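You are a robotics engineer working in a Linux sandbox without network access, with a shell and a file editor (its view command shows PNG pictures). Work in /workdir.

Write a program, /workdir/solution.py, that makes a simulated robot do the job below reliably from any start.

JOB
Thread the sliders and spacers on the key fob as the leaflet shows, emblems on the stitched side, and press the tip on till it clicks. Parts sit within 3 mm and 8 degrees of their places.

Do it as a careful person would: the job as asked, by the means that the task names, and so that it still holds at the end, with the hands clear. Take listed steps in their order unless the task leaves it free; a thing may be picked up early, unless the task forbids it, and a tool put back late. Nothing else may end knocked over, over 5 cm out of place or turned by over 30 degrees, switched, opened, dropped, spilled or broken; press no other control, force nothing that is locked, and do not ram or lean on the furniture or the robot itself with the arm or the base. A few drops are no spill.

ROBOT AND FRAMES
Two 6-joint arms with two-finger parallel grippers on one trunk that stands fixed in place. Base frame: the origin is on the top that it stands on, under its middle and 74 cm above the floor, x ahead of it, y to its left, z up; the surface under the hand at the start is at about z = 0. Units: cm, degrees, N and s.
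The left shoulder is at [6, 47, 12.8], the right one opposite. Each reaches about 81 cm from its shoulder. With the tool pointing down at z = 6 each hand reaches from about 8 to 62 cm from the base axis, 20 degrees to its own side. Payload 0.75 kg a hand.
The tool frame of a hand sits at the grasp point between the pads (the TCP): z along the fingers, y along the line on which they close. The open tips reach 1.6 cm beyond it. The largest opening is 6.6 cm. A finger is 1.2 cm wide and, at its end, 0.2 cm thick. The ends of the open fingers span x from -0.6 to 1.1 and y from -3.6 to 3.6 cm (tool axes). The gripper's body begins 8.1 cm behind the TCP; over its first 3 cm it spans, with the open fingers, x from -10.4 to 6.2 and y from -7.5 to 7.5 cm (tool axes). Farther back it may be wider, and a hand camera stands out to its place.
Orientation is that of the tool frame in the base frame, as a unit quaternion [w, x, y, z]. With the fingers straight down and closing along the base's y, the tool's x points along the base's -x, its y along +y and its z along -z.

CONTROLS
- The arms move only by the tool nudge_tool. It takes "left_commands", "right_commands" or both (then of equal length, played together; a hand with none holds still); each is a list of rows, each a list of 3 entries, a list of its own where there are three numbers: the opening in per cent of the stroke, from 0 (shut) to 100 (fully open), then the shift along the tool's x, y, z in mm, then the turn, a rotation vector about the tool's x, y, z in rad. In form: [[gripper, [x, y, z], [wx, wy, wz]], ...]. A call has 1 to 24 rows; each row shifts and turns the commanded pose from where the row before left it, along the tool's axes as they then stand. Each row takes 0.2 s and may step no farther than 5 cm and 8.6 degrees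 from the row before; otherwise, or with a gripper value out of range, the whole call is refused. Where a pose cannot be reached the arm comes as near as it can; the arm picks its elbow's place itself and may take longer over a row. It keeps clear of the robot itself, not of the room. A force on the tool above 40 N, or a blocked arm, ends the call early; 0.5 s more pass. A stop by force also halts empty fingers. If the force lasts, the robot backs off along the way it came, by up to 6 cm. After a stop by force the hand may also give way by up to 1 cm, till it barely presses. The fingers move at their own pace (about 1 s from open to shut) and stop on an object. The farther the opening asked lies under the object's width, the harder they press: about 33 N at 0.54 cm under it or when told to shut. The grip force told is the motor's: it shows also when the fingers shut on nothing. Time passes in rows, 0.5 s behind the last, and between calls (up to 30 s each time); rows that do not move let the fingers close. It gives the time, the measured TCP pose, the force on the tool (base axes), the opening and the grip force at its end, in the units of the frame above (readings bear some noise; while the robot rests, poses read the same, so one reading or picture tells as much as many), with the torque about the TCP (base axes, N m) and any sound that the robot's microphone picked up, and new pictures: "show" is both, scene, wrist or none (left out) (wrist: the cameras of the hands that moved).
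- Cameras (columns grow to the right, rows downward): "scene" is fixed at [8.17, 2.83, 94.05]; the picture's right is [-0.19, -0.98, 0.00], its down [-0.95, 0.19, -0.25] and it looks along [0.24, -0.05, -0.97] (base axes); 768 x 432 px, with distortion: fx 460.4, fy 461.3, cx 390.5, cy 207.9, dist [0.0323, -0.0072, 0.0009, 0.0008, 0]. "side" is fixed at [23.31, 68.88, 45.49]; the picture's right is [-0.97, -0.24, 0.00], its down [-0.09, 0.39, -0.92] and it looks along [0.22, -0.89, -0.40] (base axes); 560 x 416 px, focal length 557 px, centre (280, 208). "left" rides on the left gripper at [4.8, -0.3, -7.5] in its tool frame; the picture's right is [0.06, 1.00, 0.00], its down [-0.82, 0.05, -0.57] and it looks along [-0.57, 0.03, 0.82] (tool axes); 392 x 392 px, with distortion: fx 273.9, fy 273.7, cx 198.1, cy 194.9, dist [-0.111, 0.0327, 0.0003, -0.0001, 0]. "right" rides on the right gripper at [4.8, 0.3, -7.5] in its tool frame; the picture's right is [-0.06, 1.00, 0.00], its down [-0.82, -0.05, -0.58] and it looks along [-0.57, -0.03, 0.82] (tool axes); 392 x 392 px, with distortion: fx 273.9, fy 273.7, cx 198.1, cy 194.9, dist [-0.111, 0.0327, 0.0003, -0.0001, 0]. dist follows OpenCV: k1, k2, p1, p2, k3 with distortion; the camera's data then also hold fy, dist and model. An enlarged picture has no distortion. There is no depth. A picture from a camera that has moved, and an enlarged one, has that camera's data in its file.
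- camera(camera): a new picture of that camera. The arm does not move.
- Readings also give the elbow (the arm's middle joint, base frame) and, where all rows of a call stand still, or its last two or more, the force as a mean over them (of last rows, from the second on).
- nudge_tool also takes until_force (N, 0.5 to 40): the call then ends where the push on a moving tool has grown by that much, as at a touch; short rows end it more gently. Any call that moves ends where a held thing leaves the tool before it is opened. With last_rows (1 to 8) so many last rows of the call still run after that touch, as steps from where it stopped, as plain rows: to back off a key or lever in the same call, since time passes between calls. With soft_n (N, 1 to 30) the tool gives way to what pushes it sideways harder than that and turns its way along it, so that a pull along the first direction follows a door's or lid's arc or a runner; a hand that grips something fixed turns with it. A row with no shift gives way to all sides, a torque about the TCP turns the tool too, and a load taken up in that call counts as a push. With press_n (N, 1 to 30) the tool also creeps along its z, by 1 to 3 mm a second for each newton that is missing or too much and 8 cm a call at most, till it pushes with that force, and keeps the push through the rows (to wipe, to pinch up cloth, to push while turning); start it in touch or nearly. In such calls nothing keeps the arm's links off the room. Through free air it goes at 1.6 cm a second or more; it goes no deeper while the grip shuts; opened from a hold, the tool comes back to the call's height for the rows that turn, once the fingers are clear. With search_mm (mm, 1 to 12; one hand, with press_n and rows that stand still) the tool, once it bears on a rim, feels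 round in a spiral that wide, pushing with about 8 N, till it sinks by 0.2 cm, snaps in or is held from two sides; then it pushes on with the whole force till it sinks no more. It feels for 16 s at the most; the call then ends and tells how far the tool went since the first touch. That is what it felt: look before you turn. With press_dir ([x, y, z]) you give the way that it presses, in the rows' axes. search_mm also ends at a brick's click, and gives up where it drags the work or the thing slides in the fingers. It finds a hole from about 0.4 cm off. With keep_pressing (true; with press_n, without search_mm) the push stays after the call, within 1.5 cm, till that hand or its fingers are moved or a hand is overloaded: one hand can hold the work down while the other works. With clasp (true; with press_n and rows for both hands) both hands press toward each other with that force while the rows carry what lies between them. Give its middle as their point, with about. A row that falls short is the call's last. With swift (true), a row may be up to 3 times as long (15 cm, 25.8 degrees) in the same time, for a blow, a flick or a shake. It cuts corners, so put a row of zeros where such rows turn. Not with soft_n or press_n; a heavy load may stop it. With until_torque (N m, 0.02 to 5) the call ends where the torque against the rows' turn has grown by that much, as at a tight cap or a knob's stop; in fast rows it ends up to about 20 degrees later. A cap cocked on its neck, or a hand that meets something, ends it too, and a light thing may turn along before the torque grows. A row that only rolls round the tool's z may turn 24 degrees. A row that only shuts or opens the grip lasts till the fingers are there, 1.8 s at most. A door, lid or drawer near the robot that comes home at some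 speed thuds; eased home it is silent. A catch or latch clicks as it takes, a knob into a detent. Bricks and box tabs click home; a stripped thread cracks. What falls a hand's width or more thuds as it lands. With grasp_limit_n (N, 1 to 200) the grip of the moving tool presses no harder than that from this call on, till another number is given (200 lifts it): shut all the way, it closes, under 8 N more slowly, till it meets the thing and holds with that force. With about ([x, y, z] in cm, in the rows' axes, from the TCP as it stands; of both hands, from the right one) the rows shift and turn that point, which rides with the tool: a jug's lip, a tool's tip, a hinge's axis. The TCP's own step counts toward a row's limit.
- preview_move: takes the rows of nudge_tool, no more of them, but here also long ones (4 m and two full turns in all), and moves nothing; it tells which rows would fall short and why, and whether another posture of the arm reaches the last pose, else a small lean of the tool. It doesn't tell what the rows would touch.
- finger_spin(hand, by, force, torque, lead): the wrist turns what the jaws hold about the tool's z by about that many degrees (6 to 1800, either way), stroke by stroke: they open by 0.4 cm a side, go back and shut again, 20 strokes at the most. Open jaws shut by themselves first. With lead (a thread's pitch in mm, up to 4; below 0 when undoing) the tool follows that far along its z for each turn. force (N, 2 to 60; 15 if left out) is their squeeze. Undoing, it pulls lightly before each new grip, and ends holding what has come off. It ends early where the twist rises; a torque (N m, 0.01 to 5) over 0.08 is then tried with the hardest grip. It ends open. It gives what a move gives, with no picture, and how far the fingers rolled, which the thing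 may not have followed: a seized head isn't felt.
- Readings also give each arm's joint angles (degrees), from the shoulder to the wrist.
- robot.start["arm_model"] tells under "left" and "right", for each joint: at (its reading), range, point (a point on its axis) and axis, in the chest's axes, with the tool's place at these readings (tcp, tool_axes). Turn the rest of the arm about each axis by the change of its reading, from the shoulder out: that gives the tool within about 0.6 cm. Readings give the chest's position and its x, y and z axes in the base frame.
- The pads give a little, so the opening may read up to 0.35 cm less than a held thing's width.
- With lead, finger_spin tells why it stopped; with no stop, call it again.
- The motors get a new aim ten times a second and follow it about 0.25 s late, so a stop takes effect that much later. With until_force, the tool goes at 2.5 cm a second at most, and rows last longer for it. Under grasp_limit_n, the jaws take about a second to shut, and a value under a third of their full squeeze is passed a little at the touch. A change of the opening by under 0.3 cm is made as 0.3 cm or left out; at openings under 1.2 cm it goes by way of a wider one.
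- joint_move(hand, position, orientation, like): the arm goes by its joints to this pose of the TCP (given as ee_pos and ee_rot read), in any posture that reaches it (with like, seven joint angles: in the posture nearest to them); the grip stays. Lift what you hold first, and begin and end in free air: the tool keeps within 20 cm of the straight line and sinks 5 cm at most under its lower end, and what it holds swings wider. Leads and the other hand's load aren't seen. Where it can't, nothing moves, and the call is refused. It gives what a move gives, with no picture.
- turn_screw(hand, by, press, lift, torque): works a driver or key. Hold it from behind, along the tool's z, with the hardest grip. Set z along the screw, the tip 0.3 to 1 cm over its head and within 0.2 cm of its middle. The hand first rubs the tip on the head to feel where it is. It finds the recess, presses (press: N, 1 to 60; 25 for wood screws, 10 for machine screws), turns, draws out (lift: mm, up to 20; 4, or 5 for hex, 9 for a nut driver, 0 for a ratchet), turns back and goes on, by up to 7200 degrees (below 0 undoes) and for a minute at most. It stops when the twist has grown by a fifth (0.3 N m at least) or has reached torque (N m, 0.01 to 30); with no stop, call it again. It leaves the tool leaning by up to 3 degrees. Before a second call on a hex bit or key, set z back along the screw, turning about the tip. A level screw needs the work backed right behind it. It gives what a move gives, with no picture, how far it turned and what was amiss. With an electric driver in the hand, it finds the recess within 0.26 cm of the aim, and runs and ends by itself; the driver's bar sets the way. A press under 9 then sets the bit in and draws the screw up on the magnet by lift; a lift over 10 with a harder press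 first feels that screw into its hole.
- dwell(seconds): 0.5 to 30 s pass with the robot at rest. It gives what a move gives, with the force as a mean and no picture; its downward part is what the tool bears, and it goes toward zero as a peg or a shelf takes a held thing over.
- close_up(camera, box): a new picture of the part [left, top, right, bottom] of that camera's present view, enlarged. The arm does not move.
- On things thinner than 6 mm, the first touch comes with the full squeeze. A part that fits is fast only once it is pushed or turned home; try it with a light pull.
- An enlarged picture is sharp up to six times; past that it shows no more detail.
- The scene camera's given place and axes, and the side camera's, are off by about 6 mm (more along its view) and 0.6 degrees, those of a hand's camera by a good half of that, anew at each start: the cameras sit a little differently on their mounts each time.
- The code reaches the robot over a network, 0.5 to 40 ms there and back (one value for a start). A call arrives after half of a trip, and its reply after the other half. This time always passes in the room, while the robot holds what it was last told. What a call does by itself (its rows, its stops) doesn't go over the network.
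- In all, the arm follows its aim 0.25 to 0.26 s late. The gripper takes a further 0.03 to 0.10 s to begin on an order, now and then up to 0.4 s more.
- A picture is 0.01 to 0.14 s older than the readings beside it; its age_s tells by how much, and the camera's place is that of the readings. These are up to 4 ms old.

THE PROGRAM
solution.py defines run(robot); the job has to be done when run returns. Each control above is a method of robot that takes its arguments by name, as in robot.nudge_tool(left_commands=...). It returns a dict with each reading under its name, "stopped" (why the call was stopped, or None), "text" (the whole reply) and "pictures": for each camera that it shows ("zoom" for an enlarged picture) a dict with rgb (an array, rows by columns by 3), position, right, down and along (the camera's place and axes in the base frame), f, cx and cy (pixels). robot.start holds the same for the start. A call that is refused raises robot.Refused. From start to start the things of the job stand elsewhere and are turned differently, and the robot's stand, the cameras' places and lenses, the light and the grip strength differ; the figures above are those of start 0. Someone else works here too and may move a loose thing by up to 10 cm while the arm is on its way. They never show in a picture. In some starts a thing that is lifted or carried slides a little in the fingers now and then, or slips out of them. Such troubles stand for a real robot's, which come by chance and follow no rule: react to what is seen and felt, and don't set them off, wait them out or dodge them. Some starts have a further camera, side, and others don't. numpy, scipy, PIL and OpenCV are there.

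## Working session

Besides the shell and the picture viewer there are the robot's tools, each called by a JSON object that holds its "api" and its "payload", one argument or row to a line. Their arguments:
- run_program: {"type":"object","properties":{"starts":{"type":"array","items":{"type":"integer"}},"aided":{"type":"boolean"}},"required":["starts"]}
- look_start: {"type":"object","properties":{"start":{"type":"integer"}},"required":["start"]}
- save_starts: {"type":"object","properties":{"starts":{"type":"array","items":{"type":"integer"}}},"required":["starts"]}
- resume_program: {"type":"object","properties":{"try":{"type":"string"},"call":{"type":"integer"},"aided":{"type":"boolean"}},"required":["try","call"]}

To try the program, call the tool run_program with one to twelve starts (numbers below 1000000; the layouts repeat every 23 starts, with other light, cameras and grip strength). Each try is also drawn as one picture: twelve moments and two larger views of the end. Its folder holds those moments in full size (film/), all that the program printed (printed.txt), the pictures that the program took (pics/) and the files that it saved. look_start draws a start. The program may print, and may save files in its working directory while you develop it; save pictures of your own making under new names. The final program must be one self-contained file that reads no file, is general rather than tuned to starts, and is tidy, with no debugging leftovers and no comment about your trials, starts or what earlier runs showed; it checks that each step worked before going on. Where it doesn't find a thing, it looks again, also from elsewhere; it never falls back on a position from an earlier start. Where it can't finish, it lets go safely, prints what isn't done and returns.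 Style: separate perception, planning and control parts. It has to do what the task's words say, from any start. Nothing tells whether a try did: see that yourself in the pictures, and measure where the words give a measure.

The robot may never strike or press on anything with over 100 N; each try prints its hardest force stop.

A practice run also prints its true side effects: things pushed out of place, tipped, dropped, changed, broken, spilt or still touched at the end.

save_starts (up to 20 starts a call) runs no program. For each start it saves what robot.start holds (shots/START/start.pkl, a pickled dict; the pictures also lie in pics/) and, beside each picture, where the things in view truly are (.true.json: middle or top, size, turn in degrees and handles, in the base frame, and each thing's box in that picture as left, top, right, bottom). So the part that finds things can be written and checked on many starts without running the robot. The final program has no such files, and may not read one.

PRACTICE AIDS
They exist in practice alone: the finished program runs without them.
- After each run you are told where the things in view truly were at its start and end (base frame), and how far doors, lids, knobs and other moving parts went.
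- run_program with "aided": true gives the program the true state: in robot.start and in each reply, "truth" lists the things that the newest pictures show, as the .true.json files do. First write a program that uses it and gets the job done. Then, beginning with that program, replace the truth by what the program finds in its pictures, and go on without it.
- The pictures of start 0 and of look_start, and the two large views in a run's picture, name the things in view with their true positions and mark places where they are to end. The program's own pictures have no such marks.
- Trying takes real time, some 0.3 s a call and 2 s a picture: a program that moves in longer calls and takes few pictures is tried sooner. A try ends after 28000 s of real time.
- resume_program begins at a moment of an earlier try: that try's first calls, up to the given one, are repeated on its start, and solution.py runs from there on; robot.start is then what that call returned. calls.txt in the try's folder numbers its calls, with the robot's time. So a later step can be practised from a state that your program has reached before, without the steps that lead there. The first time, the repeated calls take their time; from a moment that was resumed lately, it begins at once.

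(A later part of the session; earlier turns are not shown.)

```bash
cd /workdir; cat src/22_parts.py src/23_tracking.py
```

```text
LEAST_MERIT = 1.5


def silhouette(view, points, margin=0.0):
    """A mask of what a body with these corners covers in the view, grown by so many cm."""
    mask = np.zeros(view.rgb.shape[:2], np.uint8)
    hull = cv2.convexHull(np.int32(np.clip(view.project(points), -1e4, 1e4)))
    cv2.fillConvexPoly(mask, hull, 1)
    width = int(2 * abs(margin) * view.scale(points.mean(axis=0)))
    if width:
        cv2.polylines(mask, [hull], True, int(margin > 0), width)
    return mask > 0


def board_colour(view, bench):
    """The colour in which this camera shows the grey of the board."""
    grid = np.array(list(itertools.product(np.linspace(-0.45, 0.45, 30), repeat=2)))
    pixels = view.project(transform(bench.board, raised(grid * BOARD_SIZE[:2], BOARD_TOP / 2)))
    pixels = np.int32(pixels[view.shows(pixels)])
    colours = view.rgb[pixels[:, 1], pixels[:, 0]] + 1.0
    if len(colours) < 20:
        return np.ones(3)
    colours = colours[colours.sum(axis=1) >= np.median(colours.sum(axis=1))]
    return np.median(colours / colours.mean(axis=1, keepdims=True), axis=0)


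def body_colour(view, solid, covers, grey):
    """Hue and saturation of the most colourful part of a body, which glare has spared."""
    centre = solid.corners.mean(axis=0)
    near = view.around(centre, 2.0, 28)
    rows, columns = np.nonzero(silhouette(near, solid.corners, -0.06))
    spots = near.eye + near.rays(np.c_[columns, rows]) * (near.depth(centre) - 0.5)
    shown = np.ones(len(spots), bool)
    for cover in covers:
        shown &= ~cover.hides(spots, near.eye)
    if shown.sum() < 10:
        return 0.0, 0.0
    colours = near.rgb[rows[shown], columns[shown]].astype(np.float32)
    burnt = np.clip((colours.min(axis=1, keepdims=True) - 215) / 25, 0, 1)
    colours = colours / (grey + burnt * (1 - grey))
    vividness = np.ptp(colours, axis=1) / (colours.max(axis=1) + 60)
    colour = colours[vividness >= np.quantile(vividness, 0.9)].mean(axis=0)
    hue, saturation, _ = cv2.cvtColor(np.float32([[colour / 255]]), cv2.COLOR_RGB2HSV)[0, 0]
    return float(hue), float(saturation)


def colour_misfit(kind, colour):
    """From 0, for the colour of this kind, to 1."""
    hue, saturation = colour
    if kind.hue is None:
        return np.clip((saturation - 0.13) / 0.3, 0, 1)
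    off = abs((hue - kind.hue + 180) % 360 - 180)
    return np.clip(max((off - 14 - 2 / (saturation + 0.05)) / 20, (0.3 - saturation) / 0.45), 0, 1)


def standing_turns(shape):
    """For each face that a shape may stand on, the turns that look different."""
    half, full = np.arange(0, 180, 10) * DEG, np.arange(0, 360, 10) * DEG
    rests = [(np.eye(3), full if shape is TIP else half),
             (rotation(X * 90 * DEG), full if shape is TIP else half),
             (rotation(Y * 90 * DEG), half)]
    if shape is TIP:
        rests.append((rotation(Y * -90 * DEG), half))
    return [[rotation(Z * yaw) @ rest for yaw in yaws] for rest, yaws in rests]


def leaning_turns(shape, rim):
    """For each axis that may lie along the board's edge, the turns of a shape that leans on it."""
    quarters = range(0, 360 if shape is TIP else 180, 90)
    return [[rim[:3, :3] @ rotation(Y * (quarter + tilt) * DEG) @ rotation(Z * yaw * DEG)
             for tilt in range(15, 90, 12)]
            for quarter in quarters for yaw in (0, 90)]


def resting_poses(view, bench, shape, pixel, slack):
    """Groups of the poses in which a shape that is seen about this pixel may be at rest."""
    spot = view.at_height(pixel, 0.7)
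    beyond = bench.beyond_board(spot)
    groups = []
    if bench.beyond_board(view.at_height(pixel, BOARD_TOP + 0.6)) < slack + 0.7:
        groups += [(turns, BOARD_TOP) for turns in standing_turns(shape)]
    if beyond > -slack:
        groups += [(turns, 0.0) for turns in standing_turns(shape)]
    if -slack < beyond < slack + 1.5:
        groups += [(turns, 0.0) for turns in leaning_turns(shape, bench.nearest_rim(spot))]
    return [[frame(turn, view.at_height(pixel, floor - (shape.corners @ turn[2]).min()))
             for turn in turns] for turns, floor in groups]


def leans(pose):
    return np.abs(pose[2, :3]).max() < np.cos(11 * DEG)


def lies_low(shape, pose):
    """Whether a part stands on the table, not on the board."""
    return transform(pose, shape.corners)[:, 2].min() < BOARD_TOP / 2


def unrest(bench, shape, pose):
    """By how many cm a pose is at odds with what should hold the part up."""
    if not lies_low(shape, pose):
        return max(bench.beyond_board(pose[:3, 3]), 0) + 0.6 * leans(pose)
    clearance = bench.board_solid.distance(transform(pose, shape.coarse.points)).min()
    return abs(clearance) + 0.25 if leans(pose) else max(-clearance, 0)


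def with_board(covers, bench, shape, pose):
    return [*covers, bench.board_solid] if lies_low(shape, pose) else covers


class Patch:
    """The surroundings of a spot in a view, with the edges there that are still unexplained."""
    SCALE = 28

    def __init__(self, view, bench, spot, radius, covers):
        self.view = view.around(spot, radius, self.SCALE)
        self.edges, _ = sharp_edges(self.view)
        self.edges[self.trace(BOARD.coarse, bench.board, (), 0.08)] *= 0.5
        for cover in covers:
            self.edges[silhouette(self.view, cover.corners, 0.06)] = 0

    def trace(self, edges, pose, covers, width):
        """A mask of what lies within so many cm of a model's visible edges."""
        line = outline(self.view, edges, pose, covers, margin=-50)
        along = line.normals[:, ::-1] * (1, -1) * edges.step * self.SCALE / 2
        strokes = np.int32(np.stack([line.pixels - along, line.pixels + along], axis=1) * 16)
        mask = np.zeros(self.edges.shape, np.uint8)
        cv2.polylines(mask, list(strokes), False, 1, round(2 * width * self.SCALE) - 1, shift=4)
        return mask > 0

    def merit(self, shape, pose, covers):
        """The length of the edges that a model explains, less a share of those that it lacks."""
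        explained = self.edges[self.trace(shape.fine, pose, covers, 0.08)].sum() / self.SCALE
        found = judge(self.view, shape.fine, pose, covers)
        return explained - 1.0 * found.length * (1 - found.share)


def emblem_share(view, kind, pose, covers):
    """How much of the emblem's outline is matched, or None if its face is not in sight."""
    found = judge(view, kind.emblem.fine, pose, covers)
    facing = unit(view.eye - pose[:3, 3]) @ pose[:3, 2]
    whole = kind.emblem.fine.weights.sum() * kind.emblem.fine.step
    return found.share if facing > 0.25 and found.length > 0.3 * whole else None


def emblem_evidence(view, kind, pose, covers):
    """Positive where the view speaks for the emblem being toward z, negative for the other side.

    On white, glare may wash the emblem out, so less of it has to show.
    """
    if kind.figure is not None:
        for sign, side in ((1, pose), (-1, pose @ spin(X, np.pi))):
            share = emblem_share(view, kind, side, covers)
            if share is not None:
                return sign * (share - (0.25 if kind.hue is None else 0.4))
    return 0.0


@dataclass
class Sighting:
    """A reading of something seen as a part of some kind."""
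    part: Part
    merit: float
    share: float


def rate(patch, bench, kind, found, covers, colour, slack):
    """Rates a fitted pose as one of this kind, with the emblem on the side that suits best."""
    covers = with_board(covers, bench, kind.shape, found.pose)
    part = Part(kind, found.pose)
    if kind.figure is not None:
        for pose in (found.pose, found.pose @ spin(X, np.pi)):
            if (emblem_share(patch.view, kind, pose, covers) or 0) > 0.7:
                part = Part(kind, pose, evidence=0.3)
    merit = patch.merit(kind.model if part.evidence else kind.shape, part.pose, covers)
    merit -= 1.0 * (abs(part.pose[2, 2]) < 0.9) * (1 + (not lies_low(kind.shape, part.pose)))
    merit -= 8 * max(unrest(bench, kind.shape, part.pose) - slack, 0)
    return Sighting(part, merit - 8 * colour_misfit(kind, colour), found.share)


def agrees(kind, pose, expected):
    distance, angle = gap(kind.alike(pose, expected), expected)
    return distance < 1.5 and angle < 20 * DEG


def silhouette_gap(view, solid, point):
    """About how many cm beside the line of sight to a point a body lies."""
    hull = cv2.convexHull(np.float32(view.project(solid.corners)))
    return -cv2.pointPolygonTest(hull, tuple(view.project(point)), True) / view.scale(point)


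def sight(view, bench, spot, reach, kinds, covers, doubt, grey, expected=None):
    """For each kind, the best reading of what is seen within so many cm of a spot."""
    covers = [cover for cover in covers if silhouette_gap(view, cover, spot) < reach + 2]
    matcher = Matcher(view, spot, 2.0, reach)
    patch = Patch(view, bench, spot, reach + 2.0, covers)
    slack = 0.15 + doubt[2]
    readings = {kind: [] for kind in kinds}
    for shape in dict.fromkeys(kind.shape for kind in kinds):
        groups = resting_poses(view, bench, shape, view.project(spot), reach)
        for poses in groups + ([] if expected is None else [[expected]]):
            hiding = with_board(covers, bench, shape, poses[0])
            tries = sorted((matcher.slide(shape.coarse, pose, hiding) for pose in poses),
                           key=lambda found: -found[0])
            for _, pose in tries[:2]:
                if unrest(bench, shape, pose) > slack + 0.4:
                    continue
                spread = np.maximum(doubt, [0, 0, 0.1, 0.1, 0.1, 0]) if leans(pose) else doubt
                found = fit(patch.view, shape.fine, pose, spread, 0.15, hiding)
                colour = body_colour(patch.view, shape.solid.at(found.pose), hiding, grey)
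                for kind in readings:
                    if kind.shape is shape and colour_misfit(kind, colour) < 1:
                        readings[kind].append(rate(patch, bench, kind, found, covers, colour, slack))

    def appeal(seen):
        usual = expected is not None and agrees(seen.part.kind, seen.part.pose, expected)
        return seen.merit + 1.5 * usual

    return {kind: max(found, key=appeal) for kind, found in readings.items() if found}


def cornerness(view, mask, scale):
    """High where, within the mask, edges run in more than one direction."""
    slopes = np.array([cv2.Sobel(view.tone, -1, *order) / 8 for order in ((1, 0), (0, 1))])
    strength = (slopes ** 2).sum(axis=(0, 3))
    weight = mask * strength / (strength + 0.03 ** 2) ** 2
    xx, yy, xy = (cv2.GaussianBlur(weight * (slopes[i] * slopes[j]).sum(axis=2), (0, 0), 0.8 * scale)
                  for i, j in ((0, 0), (1, 1), (0, 1)))
    return (xx + yy - np.sqrt((xx - yy) ** 2 + 4 * xy ** 2)) / 2


def find_parts(view, bench, area, kinds, covers, doubt, grey):
    """Finds parts of these kinds, each at most once, in an area and away from the covers."""
    scale = 10
    centre = area.mean(axis=0)
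    small = view.around(centre, np.linalg.norm(area - centre, axis=1).max(), scale)
    shown = view.at_height(rectangle(*view.size - 8) + view.size / 2, centre[2])
    mask = silhouette(small, area) & silhouette(small, shown)
    for cover in covers:
        mask &= ~silhouette(small, cover.corners, 0.4)
    covers, spots = list(covers), []
    for _ in range(len(kinds) + 10):
        corners = cornerness(small, mask, scale)
        peak = np.unravel_index(corners.argmax(), corners.shape)
        if corners[peak] < 0.02:
            break
        spot = small.at_height(peak[::-1], 1.5)
        readings = sight(view, bench, spot, 1.7, LEAFLET_ORDER, covers, doubt, grey)
        best = max(readings.values(), key=lambda seen: seen.merit, default=None)
        if best and best.merit > LEAST_MERIT:
            spots.append(readings)
            covers.append(best.part.solid)
            mask &= ~silhouette(small, covers[-1].corners, 0.4)
        else:
            mask &= ~silhouette(small, box_corners(0.9, spot))
    merits = [[readings[kind].merit if kind in readings else 0.0 for readings in spots]
              + [LEAST_MERIT] * len(kinds) for kind in kinds]
    return [spots[column][kinds[row]].part
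            for row, column in zip(*linear_sum_assignment(merits, maximize=True))
            if column < len(spots)]


def strap_guesses(view, bench):
    """Where the fob may lie, by the largest streaks of brown, as poses of the strap's middle."""
    small = view.around(bench.board[:3, 3], 42, 8)
    colours = np.float32(small.rgb / board_colour(view, bench) / 255)
    hue, saturation, _ = cv2.split(cv2.cvtColor(colours, cv2.COLOR_RGB2HSV))
    mask = (np.abs((hue - 12 + 180) % 360 - 180) < 45) & (saturation > 0.12)
    mask &= ~silhouette(small, LEAFLET.solid.at(bench.leaflet).corners, 1.0)
    mask &= silhouette(small, bench.board_solid.corners, 6.0)
    mask = cv2.morphologyEx(np.uint8(mask), cv2.MORPH_CLOSE, np.ones((3, 3), np.uint8))
    _, labels, stats, _ = cv2.connectedComponentsWithStats(mask)
    guesses = []
    for label in 1 + np.argsort(-stats[1:, cv2.CC_STAT_AREA])[:2]:
        spots = small.at_height(np.argwhere(labels == label)[:, ::-1], STRAP_HEIGHT)
        centre = spots.mean(axis=0)
        yaw = heading(np.linalg.svd(spots - centre, full_matrices=False)[2][0])
        guesses += [upright(centre, yaw), upright(centre, yaw + np.pi)]
    return guesses


def find_fob(view, bench):
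    """Finds the fob, with what has been threaded on it, lying on the board."""
    shape = bench.load.fob
    middle = shift(STRAP_LENGTH / 2)
    searches = [(guess, 6, 4) for guess in strap_guesses(view, bench)]
    if bench.fob is not None:
        searches.append((laid_flat(bench.fob @ middle, STRAP_HEIGHT), 45, 11))
    fits = [Fit(None)]
    for guess, turn, reach in searches:
        matcher = Matcher(view, guess[:3, 3], 13, reach, 8)
        tries = [matcher.slide(shape.coarse, guess @ spin(Z, angle * DEG) @ inverse(middle))
                 for angle in np.arange(-turn, turn + 1, 1.5)]
        pose = max(tries, key=lambda found: found[0])[1]
        fits.append(best_fit(view, shape.fine, jogged(pose, 0.3 * X, 0.25 * Y),
                             [1, 1, 0.03, 0.005, 0.005, 0.1], 0.2))
    return max(fits, key=lambda found: found.support)


RESTING = np.array([0, 0, 0.03, 0.005, 0.005, 0])
LEANING = np.array([0, 0, 0.15, 0.1, 0.1, 0])


def promising(view, shape, poses, covers, reach, count):
    """The few among many poses at which most of a shape's edges have an edge within reach."""
    def promise(pose):
        line = outline(view, shape.coarse, pose, covers)
        if not len(line.pixels):
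            return 0.0
        width = max(reach * view.scale(pose[:3, 3]), 2.0)
        offsets, sureness = find_edges(view, line, width)
        return line.lengths @ (sureness * np.exp(-(1.5 * offsets / width) ** 2) - 0.15)

    return sorted(poses, key=promise)[-count:]


def find_fingers(view, opening):
    """Where the fingers are against their nominal place, in a view given in the tool frame."""
    shape = finger_shape(opening)
    across, along = np.linspace(-1.2, 1.2, 13), np.linspace(-1.05, 1.05, 7)
    poses = [shift(*place) for place in itertools.product(across, across, along)]
    return best_fit(view, shape.fine, promising(view, shape, poses, (), 0.18, 6),
                    np.repeat([0.6, 0.005], 3), 0.18)


def find_bench(view, bench, covers):
    """Fits all that lies on the bench as one, in the fob's frame, in a view whose pose is unsure."""
    shape, middle = bench.shape(), shift(FOB_LENGTH / 2)
    matcher = Matcher(view, (bench.fob @ middle)[:3, 3], 16, 4.5, 8)
    tries = [matcher.slide(shape.coarse, bench.fob @ middle @ shift(z=rise) @ spin(Z, turn * DEG)
                           @ inverse(middle), covers)
             for turn in range(-8, 9, 2) for rise in (-2, -1, 0, 1, 2)]
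    poses = [pose for _, pose in sorted(tries, key=lambda found: -found[0])[:4]]
    doubt = np.repeat([2, 0.1], 3)
    first = best_fit(view, shape.coarse, poses, doubt, 0.9, covers)
    return best_fit(view, shape.fine, jogged(first.pose, 0.3 * X, 0.3 * Y), doubt, 0.3, covers)


@dataclass
class Belief:
    """A pose, and the covariance of the twist by which it may be off."""
    pose: np.ndarray
    spread: np.ndarray

    @property
    def place(self):
        return self.pose[:3, 3]

    def loosened(self, doubt, pivot):
        return Belief(self.pose, self.spread + covariance(doubt, pivot, self.place))

    def surprise(self, found):
        twist = twist_between(self.pose, found.pose)
        return twist @ np.linalg.solve(self.spread + found.noise, twist)

    def updated(self, found):
        gain = self.spread @ np.linalg.inv(self.spread + found.noise)
        return Belief(nudged(self.pose, gain @ twist_between(self.pose, found.pose)),
                      self.spread - gain @ self.spread)


def track(view, shape, belief, covers):
    """Fits a shape about where it is believed to be, and then about the best place so far."""
    doubt = np.sqrt(np.trace(belief.spread[:3, :3]) / 3)
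    count = int(np.clip(1000 * doubt, 100, 400))
    twists = np.random.default_rng(0).multivariate_normal(np.zeros(6), belief.spread, count)
    centre, best = belief.pose, fit(view, shape.fine, belief.pose, belief.spread / 9, 0.08, covers)
    for width in (1.15, 0.6):
        reach = np.clip(0.55 * width * doubt, 0.14, 0.4)
        poses = [nudged(centre, width * twist) for twist in twists]
        fits = [fit(view, shape.fine, pose, belief.spread / 3, reach, covers, belief.pose)
                for pose in promising(view, shape, poses, covers, reach, 5)]
        best = max([best, *fits], key=lambda found: found.support - belief.surprise(found) / 6)
        centre = best.pose
    return fit(view, shape.fine, best.pose, belief.spread / 9, 0.06, covers, belief.pose)


def slid(view, shape, pose, covers, offsets):
    """Of these offsets along x, the one with which a shape agrees best with the picture."""
    return max(offsets, key=lambda x: judge(view, shape.fine, pose @ shift(x), covers).support)


def measure_load(view, load, pose, covers, reach):
    """Amends a load and the fob's pose, whose pieces may each be off along the strap."""
    offsets = np.arange(-reach, reach, 0.05)
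    moves = []
    for parts in (load.parts[-1:], load.parts[:-1]):
        if parts:
            stack = stack_shape(parts)
            moves.append(slid(view, stack, pose, covers, offsets))
            covers = [*covers, stack.solid.at(pose @ shift(moves[-1]))]
    if not moves:
        return Load(), pose
    at_ends = slid(view, ENDS, pose, covers, offsets)
    space = max(load.gap + moves[-1] - moves[0], 0)
    return Load(load.kinds, load.bare + moves[0] - at_ends, space), pose @ shift(at_ends)


def read_load(view, loads, pose, covers, reach):
    """Measures which of these loads the fob bears. The first is the likeliest."""
    def merit(load, pose):
        found = judge(view, load.fob.fine, pose, covers)
        return found.length * (found.share - 0.55) + 0.5 * (load.kinds == loads[0].kinds)

    readings = [measure_load(view, load, pose, covers, reach) for load in loads]
    return max(readings, key=lambda reading: merit(*reading))


def seated(bench, shape, pose):
    """The nearest pose in which a shape stands flat on the board or the table, unless it leans."""
    if leans(pose):
        return pose
    up = max([*pose[:3, :3].T, *-pose[:3, :3].T], key=lambda axis: axis[2])
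    turn = swing(up, Z) @ pose[:3, :3]
    height = -(shape.corners @ turn[2]).min()
    on_board = pose[2, 3] - height - BOARD_TOP / 2 > bench.beyond_board(pose[:3, 3])
    return frame(turn, (*pose[:2, 3], height + BOARD_TOP * on_board))
```

```bash
cd /workdir; cat src/30_kinematics.py src/40_planning.py
```

```text
# ======================================================================== kinematics

class Linkage:
    """The geometry of one arm.

    Its joints are the turn of the arm's plane, the upper arm's angle from the vertical, the
    elbow's bend, the forearm's roll, the wrist's bend and the hand's roll. Its bias is the twist
    by which the hand lies off its readings wherever it is.
    """
    LOWEST = np.array([-120, -60, 28, -100, 14, -166]) * DEG
    HIGHEST = np.array([120, 77, 150, 100, 120, 166]) * DEG

    def __init__(self, start, hand):
        model = start["arm_model"][hand]
        shoulder, elbow, wrist = np.array(model["point"])[[1, 3, 5]]
        self.bias = np.zeros(6)
        self.shoulder = shoulder + start["chest position"]
        self.upper, self.fore, self.tool = np.linalg.norm(
            [elbow - shoulder, wrist - elbow, model["tcp"] - wrist], axis=1)

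    def joints(self, poses):
        """The joints for one tool pose or many. Out of reach, the elbow is straight."""
        turn = poses[..., :3, :3]
        wrist = poses[..., :3, 3] - self.tool * turn[..., 2] - self.shoulder
        span = np.linalg.norm(wrist, axis=-1)
        plane = np.arctan2(wrist[..., 1], wrist[..., 0])
        slope = np.arccos(wrist[..., 2] / span)
        at_shoulder, at_wrist = (
            np.arccos(np.clip((near ** 2 + span ** 2 - far ** 2) / (2 * near * span), -1, 1))
            for near, far in ((self.upper, self.fore), (self.fore, self.upper)))
        forearm = Rotation.from_euler("ZY", np.stack([plane, slope + at_wrist], axis=-1)).as_matrix()
        rest = np.swapaxes(forearm, -1, -2) @ turn
        return np.stack([plane, slope - at_shoulder, at_shoulder + at_wrist,
                         np.arctan2(rest[..., 1, 2], rest[..., 0, 2]),
                         np.arccos(np.clip(rest[..., 2, 2], -1, 1)),
                         np.arctan2(rest[..., 2, 1], -rest[..., 2, 0])], axis=-1)

    def pose(self, joints):
        plane, upper, elbow, roll, bend, twirl = joints
        return (frame(place=self.shoulder) @ spin(Z, plane) @ spin(Y, upper) @ shift(z=self.upper)
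                @ spin(Y, elbow) @ shift(z=self.fore) @ spin(Z, roll) @ spin(Y, bend)
                @ spin(Z, twirl) @ shift(z=self.tool))

    def forearm(self, poses):
        """Points on the forearm's axis, from the wrist to the elbow, for one tool pose or many."""
        plane, upper = np.moveaxis(self.joints(poses)[..., :2], -1, 0)
        elbow = self.shoulder + self.upper * np.stack(
            [np.sin(upper) * np.cos(plane), np.sin(upper) * np.sin(plane), np.cos(upper)], axis=-1)
        return np.linspace(poses[..., :3, 3] - self.tool * poses[..., :3, 2], elbow, 7, axis=-2)

    def jacobian(self, joints):
        pose, step = self.pose(joints), 1e-4
        return np.array([twist_between(pose, self.pose(joints + step * axis)) / step
                         for axis in np.eye(6)]).T

    def ease(self, poses):
        """How far the joints stay within their comfortable ranges; negative beyond them."""
        readings = frame(rotation(-self.bias[3:])) @ poses
        readings[..., :3, 3] = poses[..., :3, 3] - self.bias[:3]
        joints = self.joints(readings)
        return np.minimum(joints - self.LOWEST, self.HIGHEST - joints).min(axis=-1)


class Calibration:
    """A Kalman filter for the twist by which a hand truly lies off its readings.

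    The twist is the sum of a fixed one, that of offsets in the joints, and a local one that
    fades as the arm moves on.
    """
    FIXED = np.repeat([1.2, 2.5 * DEG], 3)
    OFFSETS = np.array([0.4, 0.4, 0.5, 1.2, 1.2, 1.5]) * DEG
    LOCAL = np.repeat([0.18, 0.7 * DEG], 3)
    UNKNOWN = np.diag(np.r_[FIXED, OFFSETS, LOCAL] ** 2)

    def __init__(self, linkage, reading):
        self.linkage, self.reading = linkage, reading
        self.state, self.spread = np.zeros(18), self.UNKNOWN

    def slopes(self, reading):
        return np.c_[np.eye(6), self.linkage.jacobian(self.linkage.joints(reading)), np.eye(6)]

    def fading(self, reading):
        way = np.linalg.norm(self.linkage.joints(reading) - self.linkage.joints(self.reading))
        return np.r_[np.ones(12), np.full(6, np.exp(-way / (70 * DEG)))]

    def error(self, reading):
        return self.slopes(reading) @ (self.fading(reading) * self.state)

    def true_pose(self, reading):
        return nudged(reading, self.error(reading))

    def reading_for(self, pose):
        return nudged(pose, -self.error(nudged(pose, -self.error(pose))))

    def move_on(self, reading):
        fading = self.fading(reading)
        self.state, self.spread = fading * self.state, self.spread * np.outer(fading, fading)
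        self.spread[12:, 12:] += np.diag((1 - fading[12:] ** 2) * self.LOCAL ** 2 + self.LOCAL ** 2 / 100)
        self.reading = reading

    def bearing(self, point):
        return lever(self.true_pose(self.reading)[:3, 3], point) @ self.slopes(self.reading)

    def doubt(self, point):
        """By what twist a thing at this point may seem to be off, seen from the hand."""
        bearing = self.bearing(point)
        return np.sqrt(np.diag(bearing @ self.spread @ bearing.T))

    def learn(self, found, believed, spread):
        """Takes in the fit of a thing whose believed pose has this covariance, and amends that."""
        bearing = self.bearing(believed[:3, 3])
        weight = np.linalg.inv(bearing @ self.spread @ bearing.T + spread + found.noise)
        surprise = twist_between(found.pose, believed)
        gain = self.spread @ bearing.T @ weight
        self.state = self.state + gain @ surprise
        self.spread = self.spread - gain @ bearing @ self.spread
        self.linkage.bias = self.state[:6]
        return nudged(believed, -spread @ weight @ surprise)


# ======================================================================== planning
#
# A hand leans about the line on which it closes. With a positive lean its camera is low. The
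# station is where both arms have the most room to work on the strap's end.

LEANS = np.array([-34, -20, 0, 12, 25, 35, 45]) * DEG
ALL_LEANS = np.arange(-34, 43, 4) * DEG
THREADING_LEANS = np.array([22, 28, 36]) * DEG
HOLDING_LEANS = np.array([35, 42]) * DEG
HOVER = 3.5
LIFT = 1.8
TRAVEL_HEIGHT = 6.8
LIFTED_FOB = Solid.around(np.vstack([FOB.corners, FOB.corners + LIFT * Z]))
STATION = np.array([31.0, -3.0])
PARKED = {LEFT: frame(DOWN, (26, 48, 22)), RIGHT: frame(DOWN, (26, -48, 22))}


def placed(poses, points):
    """Points of the tool frame at each of many poses."""
    return points @ np.swapaxes(poses[:, :3, :3], 1, 2) + poses[:, None, :3, 3]


def shortfall(value, wanted):
    return np.maximum(1 - value / wanted, 0)


def arm_solids(linkage, pose, opening):
    wrist, *_, elbow = linkage.forearm(pose)
    reach = np.linalg.norm(elbow - wrist) / 2
    forearm = box_corners((FOREARM_RADIUS, FOREARM_RADIUS, reach), reach * Z)
    return [*finger_solids(pose, opening), *(solid.at(pose) for solid in BODY_SOLIDS),
            Solid.around(forearm).at(frame(swing(Z, unit(elbow - wrist)), wrist))]


def arm_room(linkage, poses, tall):
    """How far the body of the hand and the forearm stay from tall things, at each pose."""
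    body, forearm = placed(poses, BODY_POINTS), linkage.forearm(poses)
    return np.min([np.minimum(solid.distance(body).min(axis=1),
                              solid.distance(forearm).min(axis=1) - FOREARM_RADIUS)
                   for solid in tall], axis=0)


def hand_costs(linkage, poses, openings, floor, low, tall, squeeze=0.0):
    """How awkward each pose of a hand is; infinite out of reach or in a collision.

    The fingers may pass close by the low things. The whole hand keeps well clear of the tall.
    """
    ease = linkage.ease(poses)
    costs = np.full(len(poses), np.inf)
    chosen = np.flatnonzero(ease > 0)
    if not len(chosen):
        return costs
    openings = np.broadcast_to(openings, len(poses))[chosen]
    fingers = placed(poses[chosen], FINGER_POINTS + openings[:, None, None] * FINGER_TRAVEL)
    body = placed(poses[chosen], BODY_POINTS)
    finger_room, body_room = np.full(len(chosen), 9.0), body[..., 2].min(axis=1) - floor
    for solid in low:
        near = np.flatnonzero(solid.distance(poses[chosen, :3, 3]) < 14)
        finger_room[near] = np.minimum(finger_room[near], solid.distance(fingers[near]).min(axis=1))
        body_room[near] = np.minimum(body_room[near], solid.distance(body[near]).min(axis=1))
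    body_room = np.minimum(body_room, arm_room(linkage, poses[chosen], tall) - 0.8)
    for solid in tall:
        finger_room = np.minimum(finger_room, solid.distance(fingers).min(axis=1) - 0.4)
    cost = (4 * shortfall(finger_room, 0.45) + 3 * shortfall(body_room, 2.2)
            + 2 * shortfall(ease[chosen], 15 * DEG) ** 2)
    costs[chosen] = np.where((finger_room > 0.05 - squeeze) & (body_room > 0.7), cost, np.inf)
    return costs


@dataclass
class Grasp:
    hand: str
    pose: np.ndarray
    width: float
    opening: float
    cost: float

    def relative_to(self, pose):
        return inverse(self.pose) @ pose


def lean_of(pose):
    return np.arctan2(-pose[2, 0], -pose[2, 2])


def pad_pose(closing, lean, pad):
    """The tool pose that closes along this line, leans so, and has its pad point there."""
    down = unit(closing * closing[2] - Z)
    turn = np.c_[np.cross(closing, down), closing, down] @ rotation(-lean * Y)
    return frame(turn, pad - turn @ PAD)


def grasp_pose(shape, pose, closing, lean, along=0.0, aside=0.0):
    """Where the tool is when it grasps a resting shape a little below its middle."""
    corners = transform(pose, shape.corners)
    pad = corners.mean(axis=0) if shape is not TIP else transform(pose, 0.2 * X)
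    pad = pad + along * unit(np.cross(Z, closing)) + aside * closing
    pad[2] = max(pad[2] - 0.15, corners[:, 2].min() + 0.18 + 0.5 * abs(np.sin(lean)))
    return pad_pose(closing, lean, pad)


def floor_under(shape, pose):
    return 0.0 if lies_low(shape, pose) else BOARD_TOP


def turns_to_go(kind, up):
    """How many quarter turns a part that has this side up is from lying flat, emblem up."""
    if kind.figure is None:
        return int(abs(up[2]) < 0.95)
    return 0 if up[2] > 0.95 else 2 if up[2] < -0.95 else 1


def threading_closings(kind, pose):
    """The lines along which the right hand may close, with the hole ahead and the camera behind."""
    if turns_to_go(kind, pose[2, :3]):
        return []
    across = unit(np.cross(Z, pose[:3, 0]))
    return [across] if kind.shape is TIP else [across, -across]


def landing_cost(turns, lean, exact):
    return 9 * turns + 4 * abs(exact - lean) + 0.5 * abs(lean)


@dataclass
class Move:
    """A part is grasped, and let go with the tool at the release pose, to come to rest."""
    part: Part
    grasp: Grasp
    release: np.ndarray
    rest: np.ndarray
    cost: float


class Planner:
    """Chooses grasps, places and paths from what is known of the bench."""

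    def __init__(self, linkages, bench):
        self.linkages, self.bench = linkages, bench

    def obstacles(self, floor, but=(), fob=True):
        """The low things that a hand above this floor has to mind."""
        bench = self.bench
        low = [part.solid for part in bench.loose if part not in but]
        low += [FOB.solid.at(bench.fob)] if fob else []
        return low + ([bench.board_solid] if floor < BOARD_TOP else [])

    def tall(self, *more):
        known = self.bench.leaflet is not None
        return [LEAFLET.solid.at(self.bench.leaflet), *more] if known else list(more)

    def grasps(self, hand, shape, pose, closings, leans, low, tall, overhang=0.0, squeeze=0.0):
        """For each line of closing and each lean, the best grasp, if there is one.

        In a tight spot the pads may overhang the shape, and the fingers squeeze by low things.
        """
        found = []
        for closing in closings:
            corners = transform(pose, shape.corners)
            width = np.ptp(corners @ closing)
            spare = max(np.ptp(corners @ unit(np.cross(Z, closing))) / 2 - 0.55, 0.15) + overhang
            ways = list(itertools.product(
                (0, -spare, spare), ((0.7, 0), (0.45, 0), (0.5, -0.3), (0.5, 0.3), (0.25, 0))))
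            poses = np.array([grasp_pose(shape, pose, closing, lean, along, aside)
                              for lean in leans for along, (_, aside) in ways])
            poses[:, 2, 3] += overhang / 2
            openings = np.tile([width + 2 * play for _, (play, _) in ways], len(leans))
            costs = hand_costs(self.linkages[hand], poses, openings, floor_under(shape, pose),
                               low, tall, squeeze)
            costs += np.tile([0.8 * (along != 0) + 2 * (0.7 - play) + 1.5 * abs(aside)
                              for along, (play, aside) in ways], len(leans))
            costs[self.linkages[hand].ease(shift(z=HOVER) @ poses) < -4 * DEG] = np.inf
            best = costs.reshape(len(leans), -1).argmin(axis=1) + len(ways) * np.arange(len(leans))
            found += [Grasp(hand, poses[i], width, openings[i], costs[i])
                      for i in best if np.isfinite(costs[i])]
        return sorted(found, key=lambda grasp: grasp.cost)

    def fob_grasp(self, fob, low):
        """How the left hand holds the fob's head, leaning away from the strap."""
        found = self.grasps(LEFT, HEAD, fob, [-unit(np.cross(Z, fob[:3, 0]))], HOLDING_LEANS,
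                            low, self.tall())
        return min(found, key=lambda grasp: grasp.cost - 3 * lean_of(grasp.pose), default=None)

    def station_cost(self, fob, low):
        """How awkward it is to hold the fob up from this pose and to thread parts on it."""
        grasp = self.fob_grasp(fob, low)
        if grasp is None:
            return np.inf
        closing = unit(np.cross(Z, fob[:3, 0]))
        poses = np.array([grasp_pose(SLIDER, fob @ shift(x, 0, LIFT), closing, lean)
                          for lean in THREADING_LEANS[[0, -1]] for x in (-3.5, 2.0)])
        holding = arm_solids(self.linkages[LEFT], shift(z=LIFT) @ grasp.pose, HEAD_WIDTH)
        costs = hand_costs(self.linkages[RIGHT], poses, WIDTH, BOARD_TOP, [], self.tall(*holding))
        return grasp.cost + costs.max()

    def fob_place(self, shunned):
        """The best clear place for the fob on the board, away from those that are shunned."""
        bench, low = self.bench, self.obstacles(BOARD_TOP, fob=False)
        places = []
        for x, y in itertools.product(np.arange(-10.5, 11, 1.5), np.arange(-26, 11, 2.0)):
            fob = bench.board @ upright((x, y, (BOARD_TOP + HEIGHT) / 2), 90 * DEG)
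            body = FOB.solid.at(fob)
            if (all(body.distance(solid.corners).min() > 0.8 for solid in low)
                    and all(gap(fob, other)[0] > 3.5 for other in shunned)):
                far = np.linalg.norm(fob[:2, 3] - STATION)
                places.append((0.15 * far + 0.7 * len(self.in_the_lane(fob)), fob))
        places = sorted(places, key=lambda place: place[0])[:20]
        costs = [cost + 2 * self.station_cost(fob, low) for cost, fob in places]
        if not np.isfinite(costs).any():
            raise Trouble("there is no other place for the fob")
        return places[np.argmin(costs)][1]

    def holding_solids(self):
        """Where the right arm may not be at a grasp, lest it meets the left one there or above."""
        grasp = self.fob_grasp(self.bench.fob, [])
        solids = arm_solids(self.linkages[LEFT], grasp.pose, HEAD_WIDTH) if grasp else []
        return [Solid.around(np.vstack([solid.corners + rise * Z for rise in (LIFT, -4)])).grown(1.2)
                for solid in solids]

    def lane(self, fob):
        """The room on the board that the fingers of both hands need about the fob."""
        return Solid.around(box_corners((11.4, 2.9, 3), (6.6, 0, 0))).at(fob)

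    def in_the_lane(self, fob):
        lane = self.lane(fob)
        return [part for part in self.bench.loose if lane.distance(part.solid.corners).min() < 0]

    def threading_grasp(self, part, holding):
        """The best grasp from which the right hand can thread a part, if there is one."""
        floor = floor_under(part.kind.shape, part.pose)
        found = self.grasps(RIGHT, part.kind.shape, part.pose,
                            threading_closings(part.kind, part.pose), THREADING_LEANS,
                            [*self.obstacles(floor, [part], fob=False), LIFTED_FOB.at(self.bench.fob)],
                            self.tall(*holding))
        for grasp in found:
            grasp.cost += 2 * abs(lean_of(grasp.pose) - THREADING_LEANS[1])
            grasp.cost += 0.1 * abs(self.linkages[RIGHT].joints(grasp.pose)[5])
        return min((grasp for grasp in found if grasp.cost < 2.5),
                   key=lambda grasp: grasp.cost, default=None)

    def any_grasps(self, part, leans=LEANS, overhang=0.0, squeeze=0.0):
        low = self.obstacles(floor_under(part.kind.shape, part.pose), [part])
        axes = [axis for axis in part.pose[:3, :3].T if abs(axis[2]) < 0.35]
        closings = axes + [-axis for axis in axes]
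        return [grasp for hand in self.linkages
                for grasp in self.grasps(hand, part.kind.shape, part.pose, closings, leans,
                                         low, self.tall(), overhang, squeeze)]

    def free_spots(self, part):
        """Spots on the board with room to put a part down and take it again, and their costs."""
        bench = self.bench
        grid = itertools.product(np.arange(-11.25, 12, 2.5), np.arange(-27, 28, 2.0))
        spots = transform(bench.board, raised(np.array(list(grid)), BOARD_TOP / 2))
        room = np.full(len(spots), 9.0)
        for other in bench.loose:
            if other is not part:
                room = np.minimum(room, np.linalg.norm((spots - other.place)[:, :2], axis=1))
        costs = 8 * shortfall(room, 4.4) + 0.03 * np.linalg.norm(spots - bench.fob[:3, 3], axis=1)
        free = (room > 3.2) & (self.lane(bench.fob).distance(spots + Z) > 1.7)
        return spots[free], costs[free]

    def next_step_costs(self, kind, rests, holding):
        """How awkward it is to go on with a part from each of these poses."""
        first = rests[0]
        poses = []
        if not turns_to_go(kind, first[2, :3]):
            hands, tall = [RIGHT], self.tall(*holding)
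            poses = [grasp_pose(kind.shape, first, closing, THREADING_LEANS[1])
                     for closing in threading_closings(kind, first)]
        else:
            hands, tall = list(self.linkages), self.tall()
            level = first[:3, 2] if abs(first[2, 2]) < 0.5 else first[:3, 0]
            closing = unit(np.cross(level, Z))
            poses = [grasp_pose(kind.shape, first, closing, LEANS[-1])]
        costs = [hand_costs(self.linkages[hand], rests @ inverse(first) @ pose, WIDTH + 1.4,
                            BOARD_TOP, [], tall) for hand in hands for pose in poses]
        return np.minimum(np.min(costs, axis=0), 6.0)

    def landings(self, part, held):
        """The ways to put down a part so held: turns to go, lean at release and lean at rest."""
        half = np.ptp(part.kind.shape.corners, axis=0) / 2
        found = []
        for up in np.vstack([np.eye(3), -np.eye(3)]):
            in_tool = held[:3, :3] @ up
            if abs(in_tool[1]) > 0.3:
                continue
            exact = np.arctan2(-in_tool[0], -in_tool[2])
            lean = np.clip(exact, LEANS[0], LEANS[-1])
            tipping = np.arctan2(np.abs(np.cross(held[1, :3], up)) @ half, np.abs(up) @ half)
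            if abs(exact - lean) < 0.55 * tipping:
                found.append((turns_to_go(part.kind, up), lean, exact))
        return found

    def placement(self, part, grasp, held, holding):
        """The best place to put down a part that is held so, turned as far as helps."""
        landings = self.landings(part, held)
        spots, spot_costs = self.free_spots(part)
        if not landings or not len(spots):
            return None
        turns, lean, exact = min(landings, key=lambda way: (way[0], abs(way[1] - way[2])))
        linkage = self.linkages[grasp.hand]
        shape = part.kind.shape

        def on_board(lean):
            tool = frame(DOWN) @ spin(Y, -lean)
            lowest = min(transform(tool @ held, shape.corners)[:, 2].min(),
                         transform(tool, FINGER_POINTS)[:, 2].min())
            return shift(*-(tool @ held)[:2, 3], -lowest) @ tool

        yaws = np.arange(0, 360, 30) * DEG
        places = np.tile([spin(Z, yaw) for yaw in yaws], (len(spots), 1, 1))
        places[:, :3, 3] = np.repeat(spots, len(yaws), axis=0)
        releases, rests = places @ on_board(lean), places @ on_board(exact) @ held
        costs = np.repeat(spot_costs, len(yaws)) + 2 * shortfall(linkage.ease(releases), 15 * DEG)
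        costs += 0.15 * np.abs(linkage.joints(releases)[:, 5] - linkage.joints(grasp.pose)[5])
        costs[linkage.ease(releases) < 0] = np.inf
        far = np.linalg.norm(places[:, :2, 3] - self.linkages[RIGHT].shoulder[:2], axis=1) - 55
        chosen = np.argsort(costs + 0.5 * (turns == 0) * far.clip(0, 20))[:300]
        costs = costs[chosen] + self.next_step_costs(part.kind, rests[chosen], holding)
        costs += hand_costs(linkage, releases[chosen], grasp.width + 1.0, BOARD_TOP,
                            self.obstacles(BOARD_TOP, [part]), self.tall())
        best = costs.argmin()
        release, rest = releases[chosen[best]], rests[chosen[best]]
        drop = transform(rest, shape.corners)[:, 2].min() - BOARD_TOP
        cost = costs[best] + grasp.cost + landing_cost(turns, lean, exact) + 3 * drop
        return Move(part, grasp, release, shift(z=-drop) @ rest, cost) if cost < np.inf else None

    def move(self, part):
        """A move that brings a part, or a neighbour that is in its way, nearer to being threaded."""
        found = self.any_grasps(part)
        for other in [] if found else self.bench.loose:
            if 0 < np.linalg.norm(other.place - part.place) < 4.5 and self.any_grasps(other):
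                return self.move(other)
        for overhang, squeeze in ((0.25, 0), (0.5, 0), (0.5, 0.2), (0.5, 0.45)):
            found = found or self.any_grasps(part, ALL_LEANS, overhang, squeeze)

        def promise(grasp):
            ways = self.landings(part, grasp.relative_to(part.pose))
            return grasp.cost + min((landing_cost(*way) for way in ways), default=np.inf)

        holding, best = self.holding_solids(), None
        for grasp in sorted(found, key=promise)[:16]:
            if best and promise(grasp) > best.cost - 1.0:
                break
            move = self.placement(part, grasp, grasp.relative_to(part.pose), holding)
            if move and (best is None or move.cost < best.cost):
                best = move
        return best

    def vantage(self, hand, point, distance, closings):
        """A pose from which the hand's camera looks steeply at a point that far beyond the fingers."""
        leans = np.repeat(LEANS[:5], len(closings))
        poses = np.array([pad_pose(closing, lean, point) @ shift(*-distance * SIGHT)
                          for closing, lean in zip(itertools.cycle(closings), leans)])
        costs = hand_costs(self.linkages[hand], poses, STROKE, BOARD_TOP + 3, [], self.tall())
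        costs += np.abs(leans + 10 * DEG)
        return poses[costs.argmin()] if np.isfinite(costs.min()) else None

    def sweep(self, hand, start, end):
        """Poses on a straight line, turning as the joints would."""
        linkage = self.linkages[hand]
        first, last = linkage.joints(start), linkage.joints(end)
        count = int(max(gap(start, end)[0] / 3.5, np.abs(last - first).max() / (7.5 * DEG))) + 1
        poses = []
        for share in np.arange(1, count + 1) / count:
            turn = linkage.pose(first + share * (last - first))[:3, :3]
            pad = (1 - share) * transform(start, PAD) + share * transform(end, PAD)
            poses.append(frame(turn, pad - turn @ PAD))
        return poses[:-1] + [end]

    def route(self, hand, start, end, opening, tall):
        """A path from above one pose to above another, round the tall things."""
        def aloft(pose, height):
            return shift(z=max(height - transform(pose, PAD)[2], 0)) @ pose

        linkage = self.linkages[hand]
        home = unit((linkage.shoulder - (start[:3, 3] + end[:3, 3]) / 2) * (1, 1, 0))
        best = np.inf, None
        for height, back in itertools.product((TRAVEL_HEIGHT, TRAVEL_HEIGHT + 6),
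                                              (0 * X, 6 * home, -6 * X, 12 * home)):
            ends = [aloft(start, height), aloft(end, height)]
            stops = [ends[0], *(shift(*back) @ pose for pose in ends), ends[1]]
            across = [pose for pair in zip(stops, stops[1:]) if gap(*pair) > (1e-6, 1e-6)
                      for pose in self.sweep(hand, *pair)]
            poses = np.array([ends[0], *across])
            fingers = placed(poses, FINGER_POINTS + opening * FINGER_TRAVEL)
            room = np.min([arm_room(linkage, poses, tall),
                           *(solid.distance(fingers).min(axis=1) for solid in tall)], axis=0)
            cost = shortfall(room.min(), np.clip(min(room[0], room[-1]), 0.5, 3.0))
            cost += 10 * max(min(linkage.ease(poses[[0, -1]]).min(), 0) - linkage.ease(poses).min(), 0)
            if cost < best[0] - 0.1:
                best = cost, list(poses)
            if cost < 0.15:
                break
        return best[1]
```

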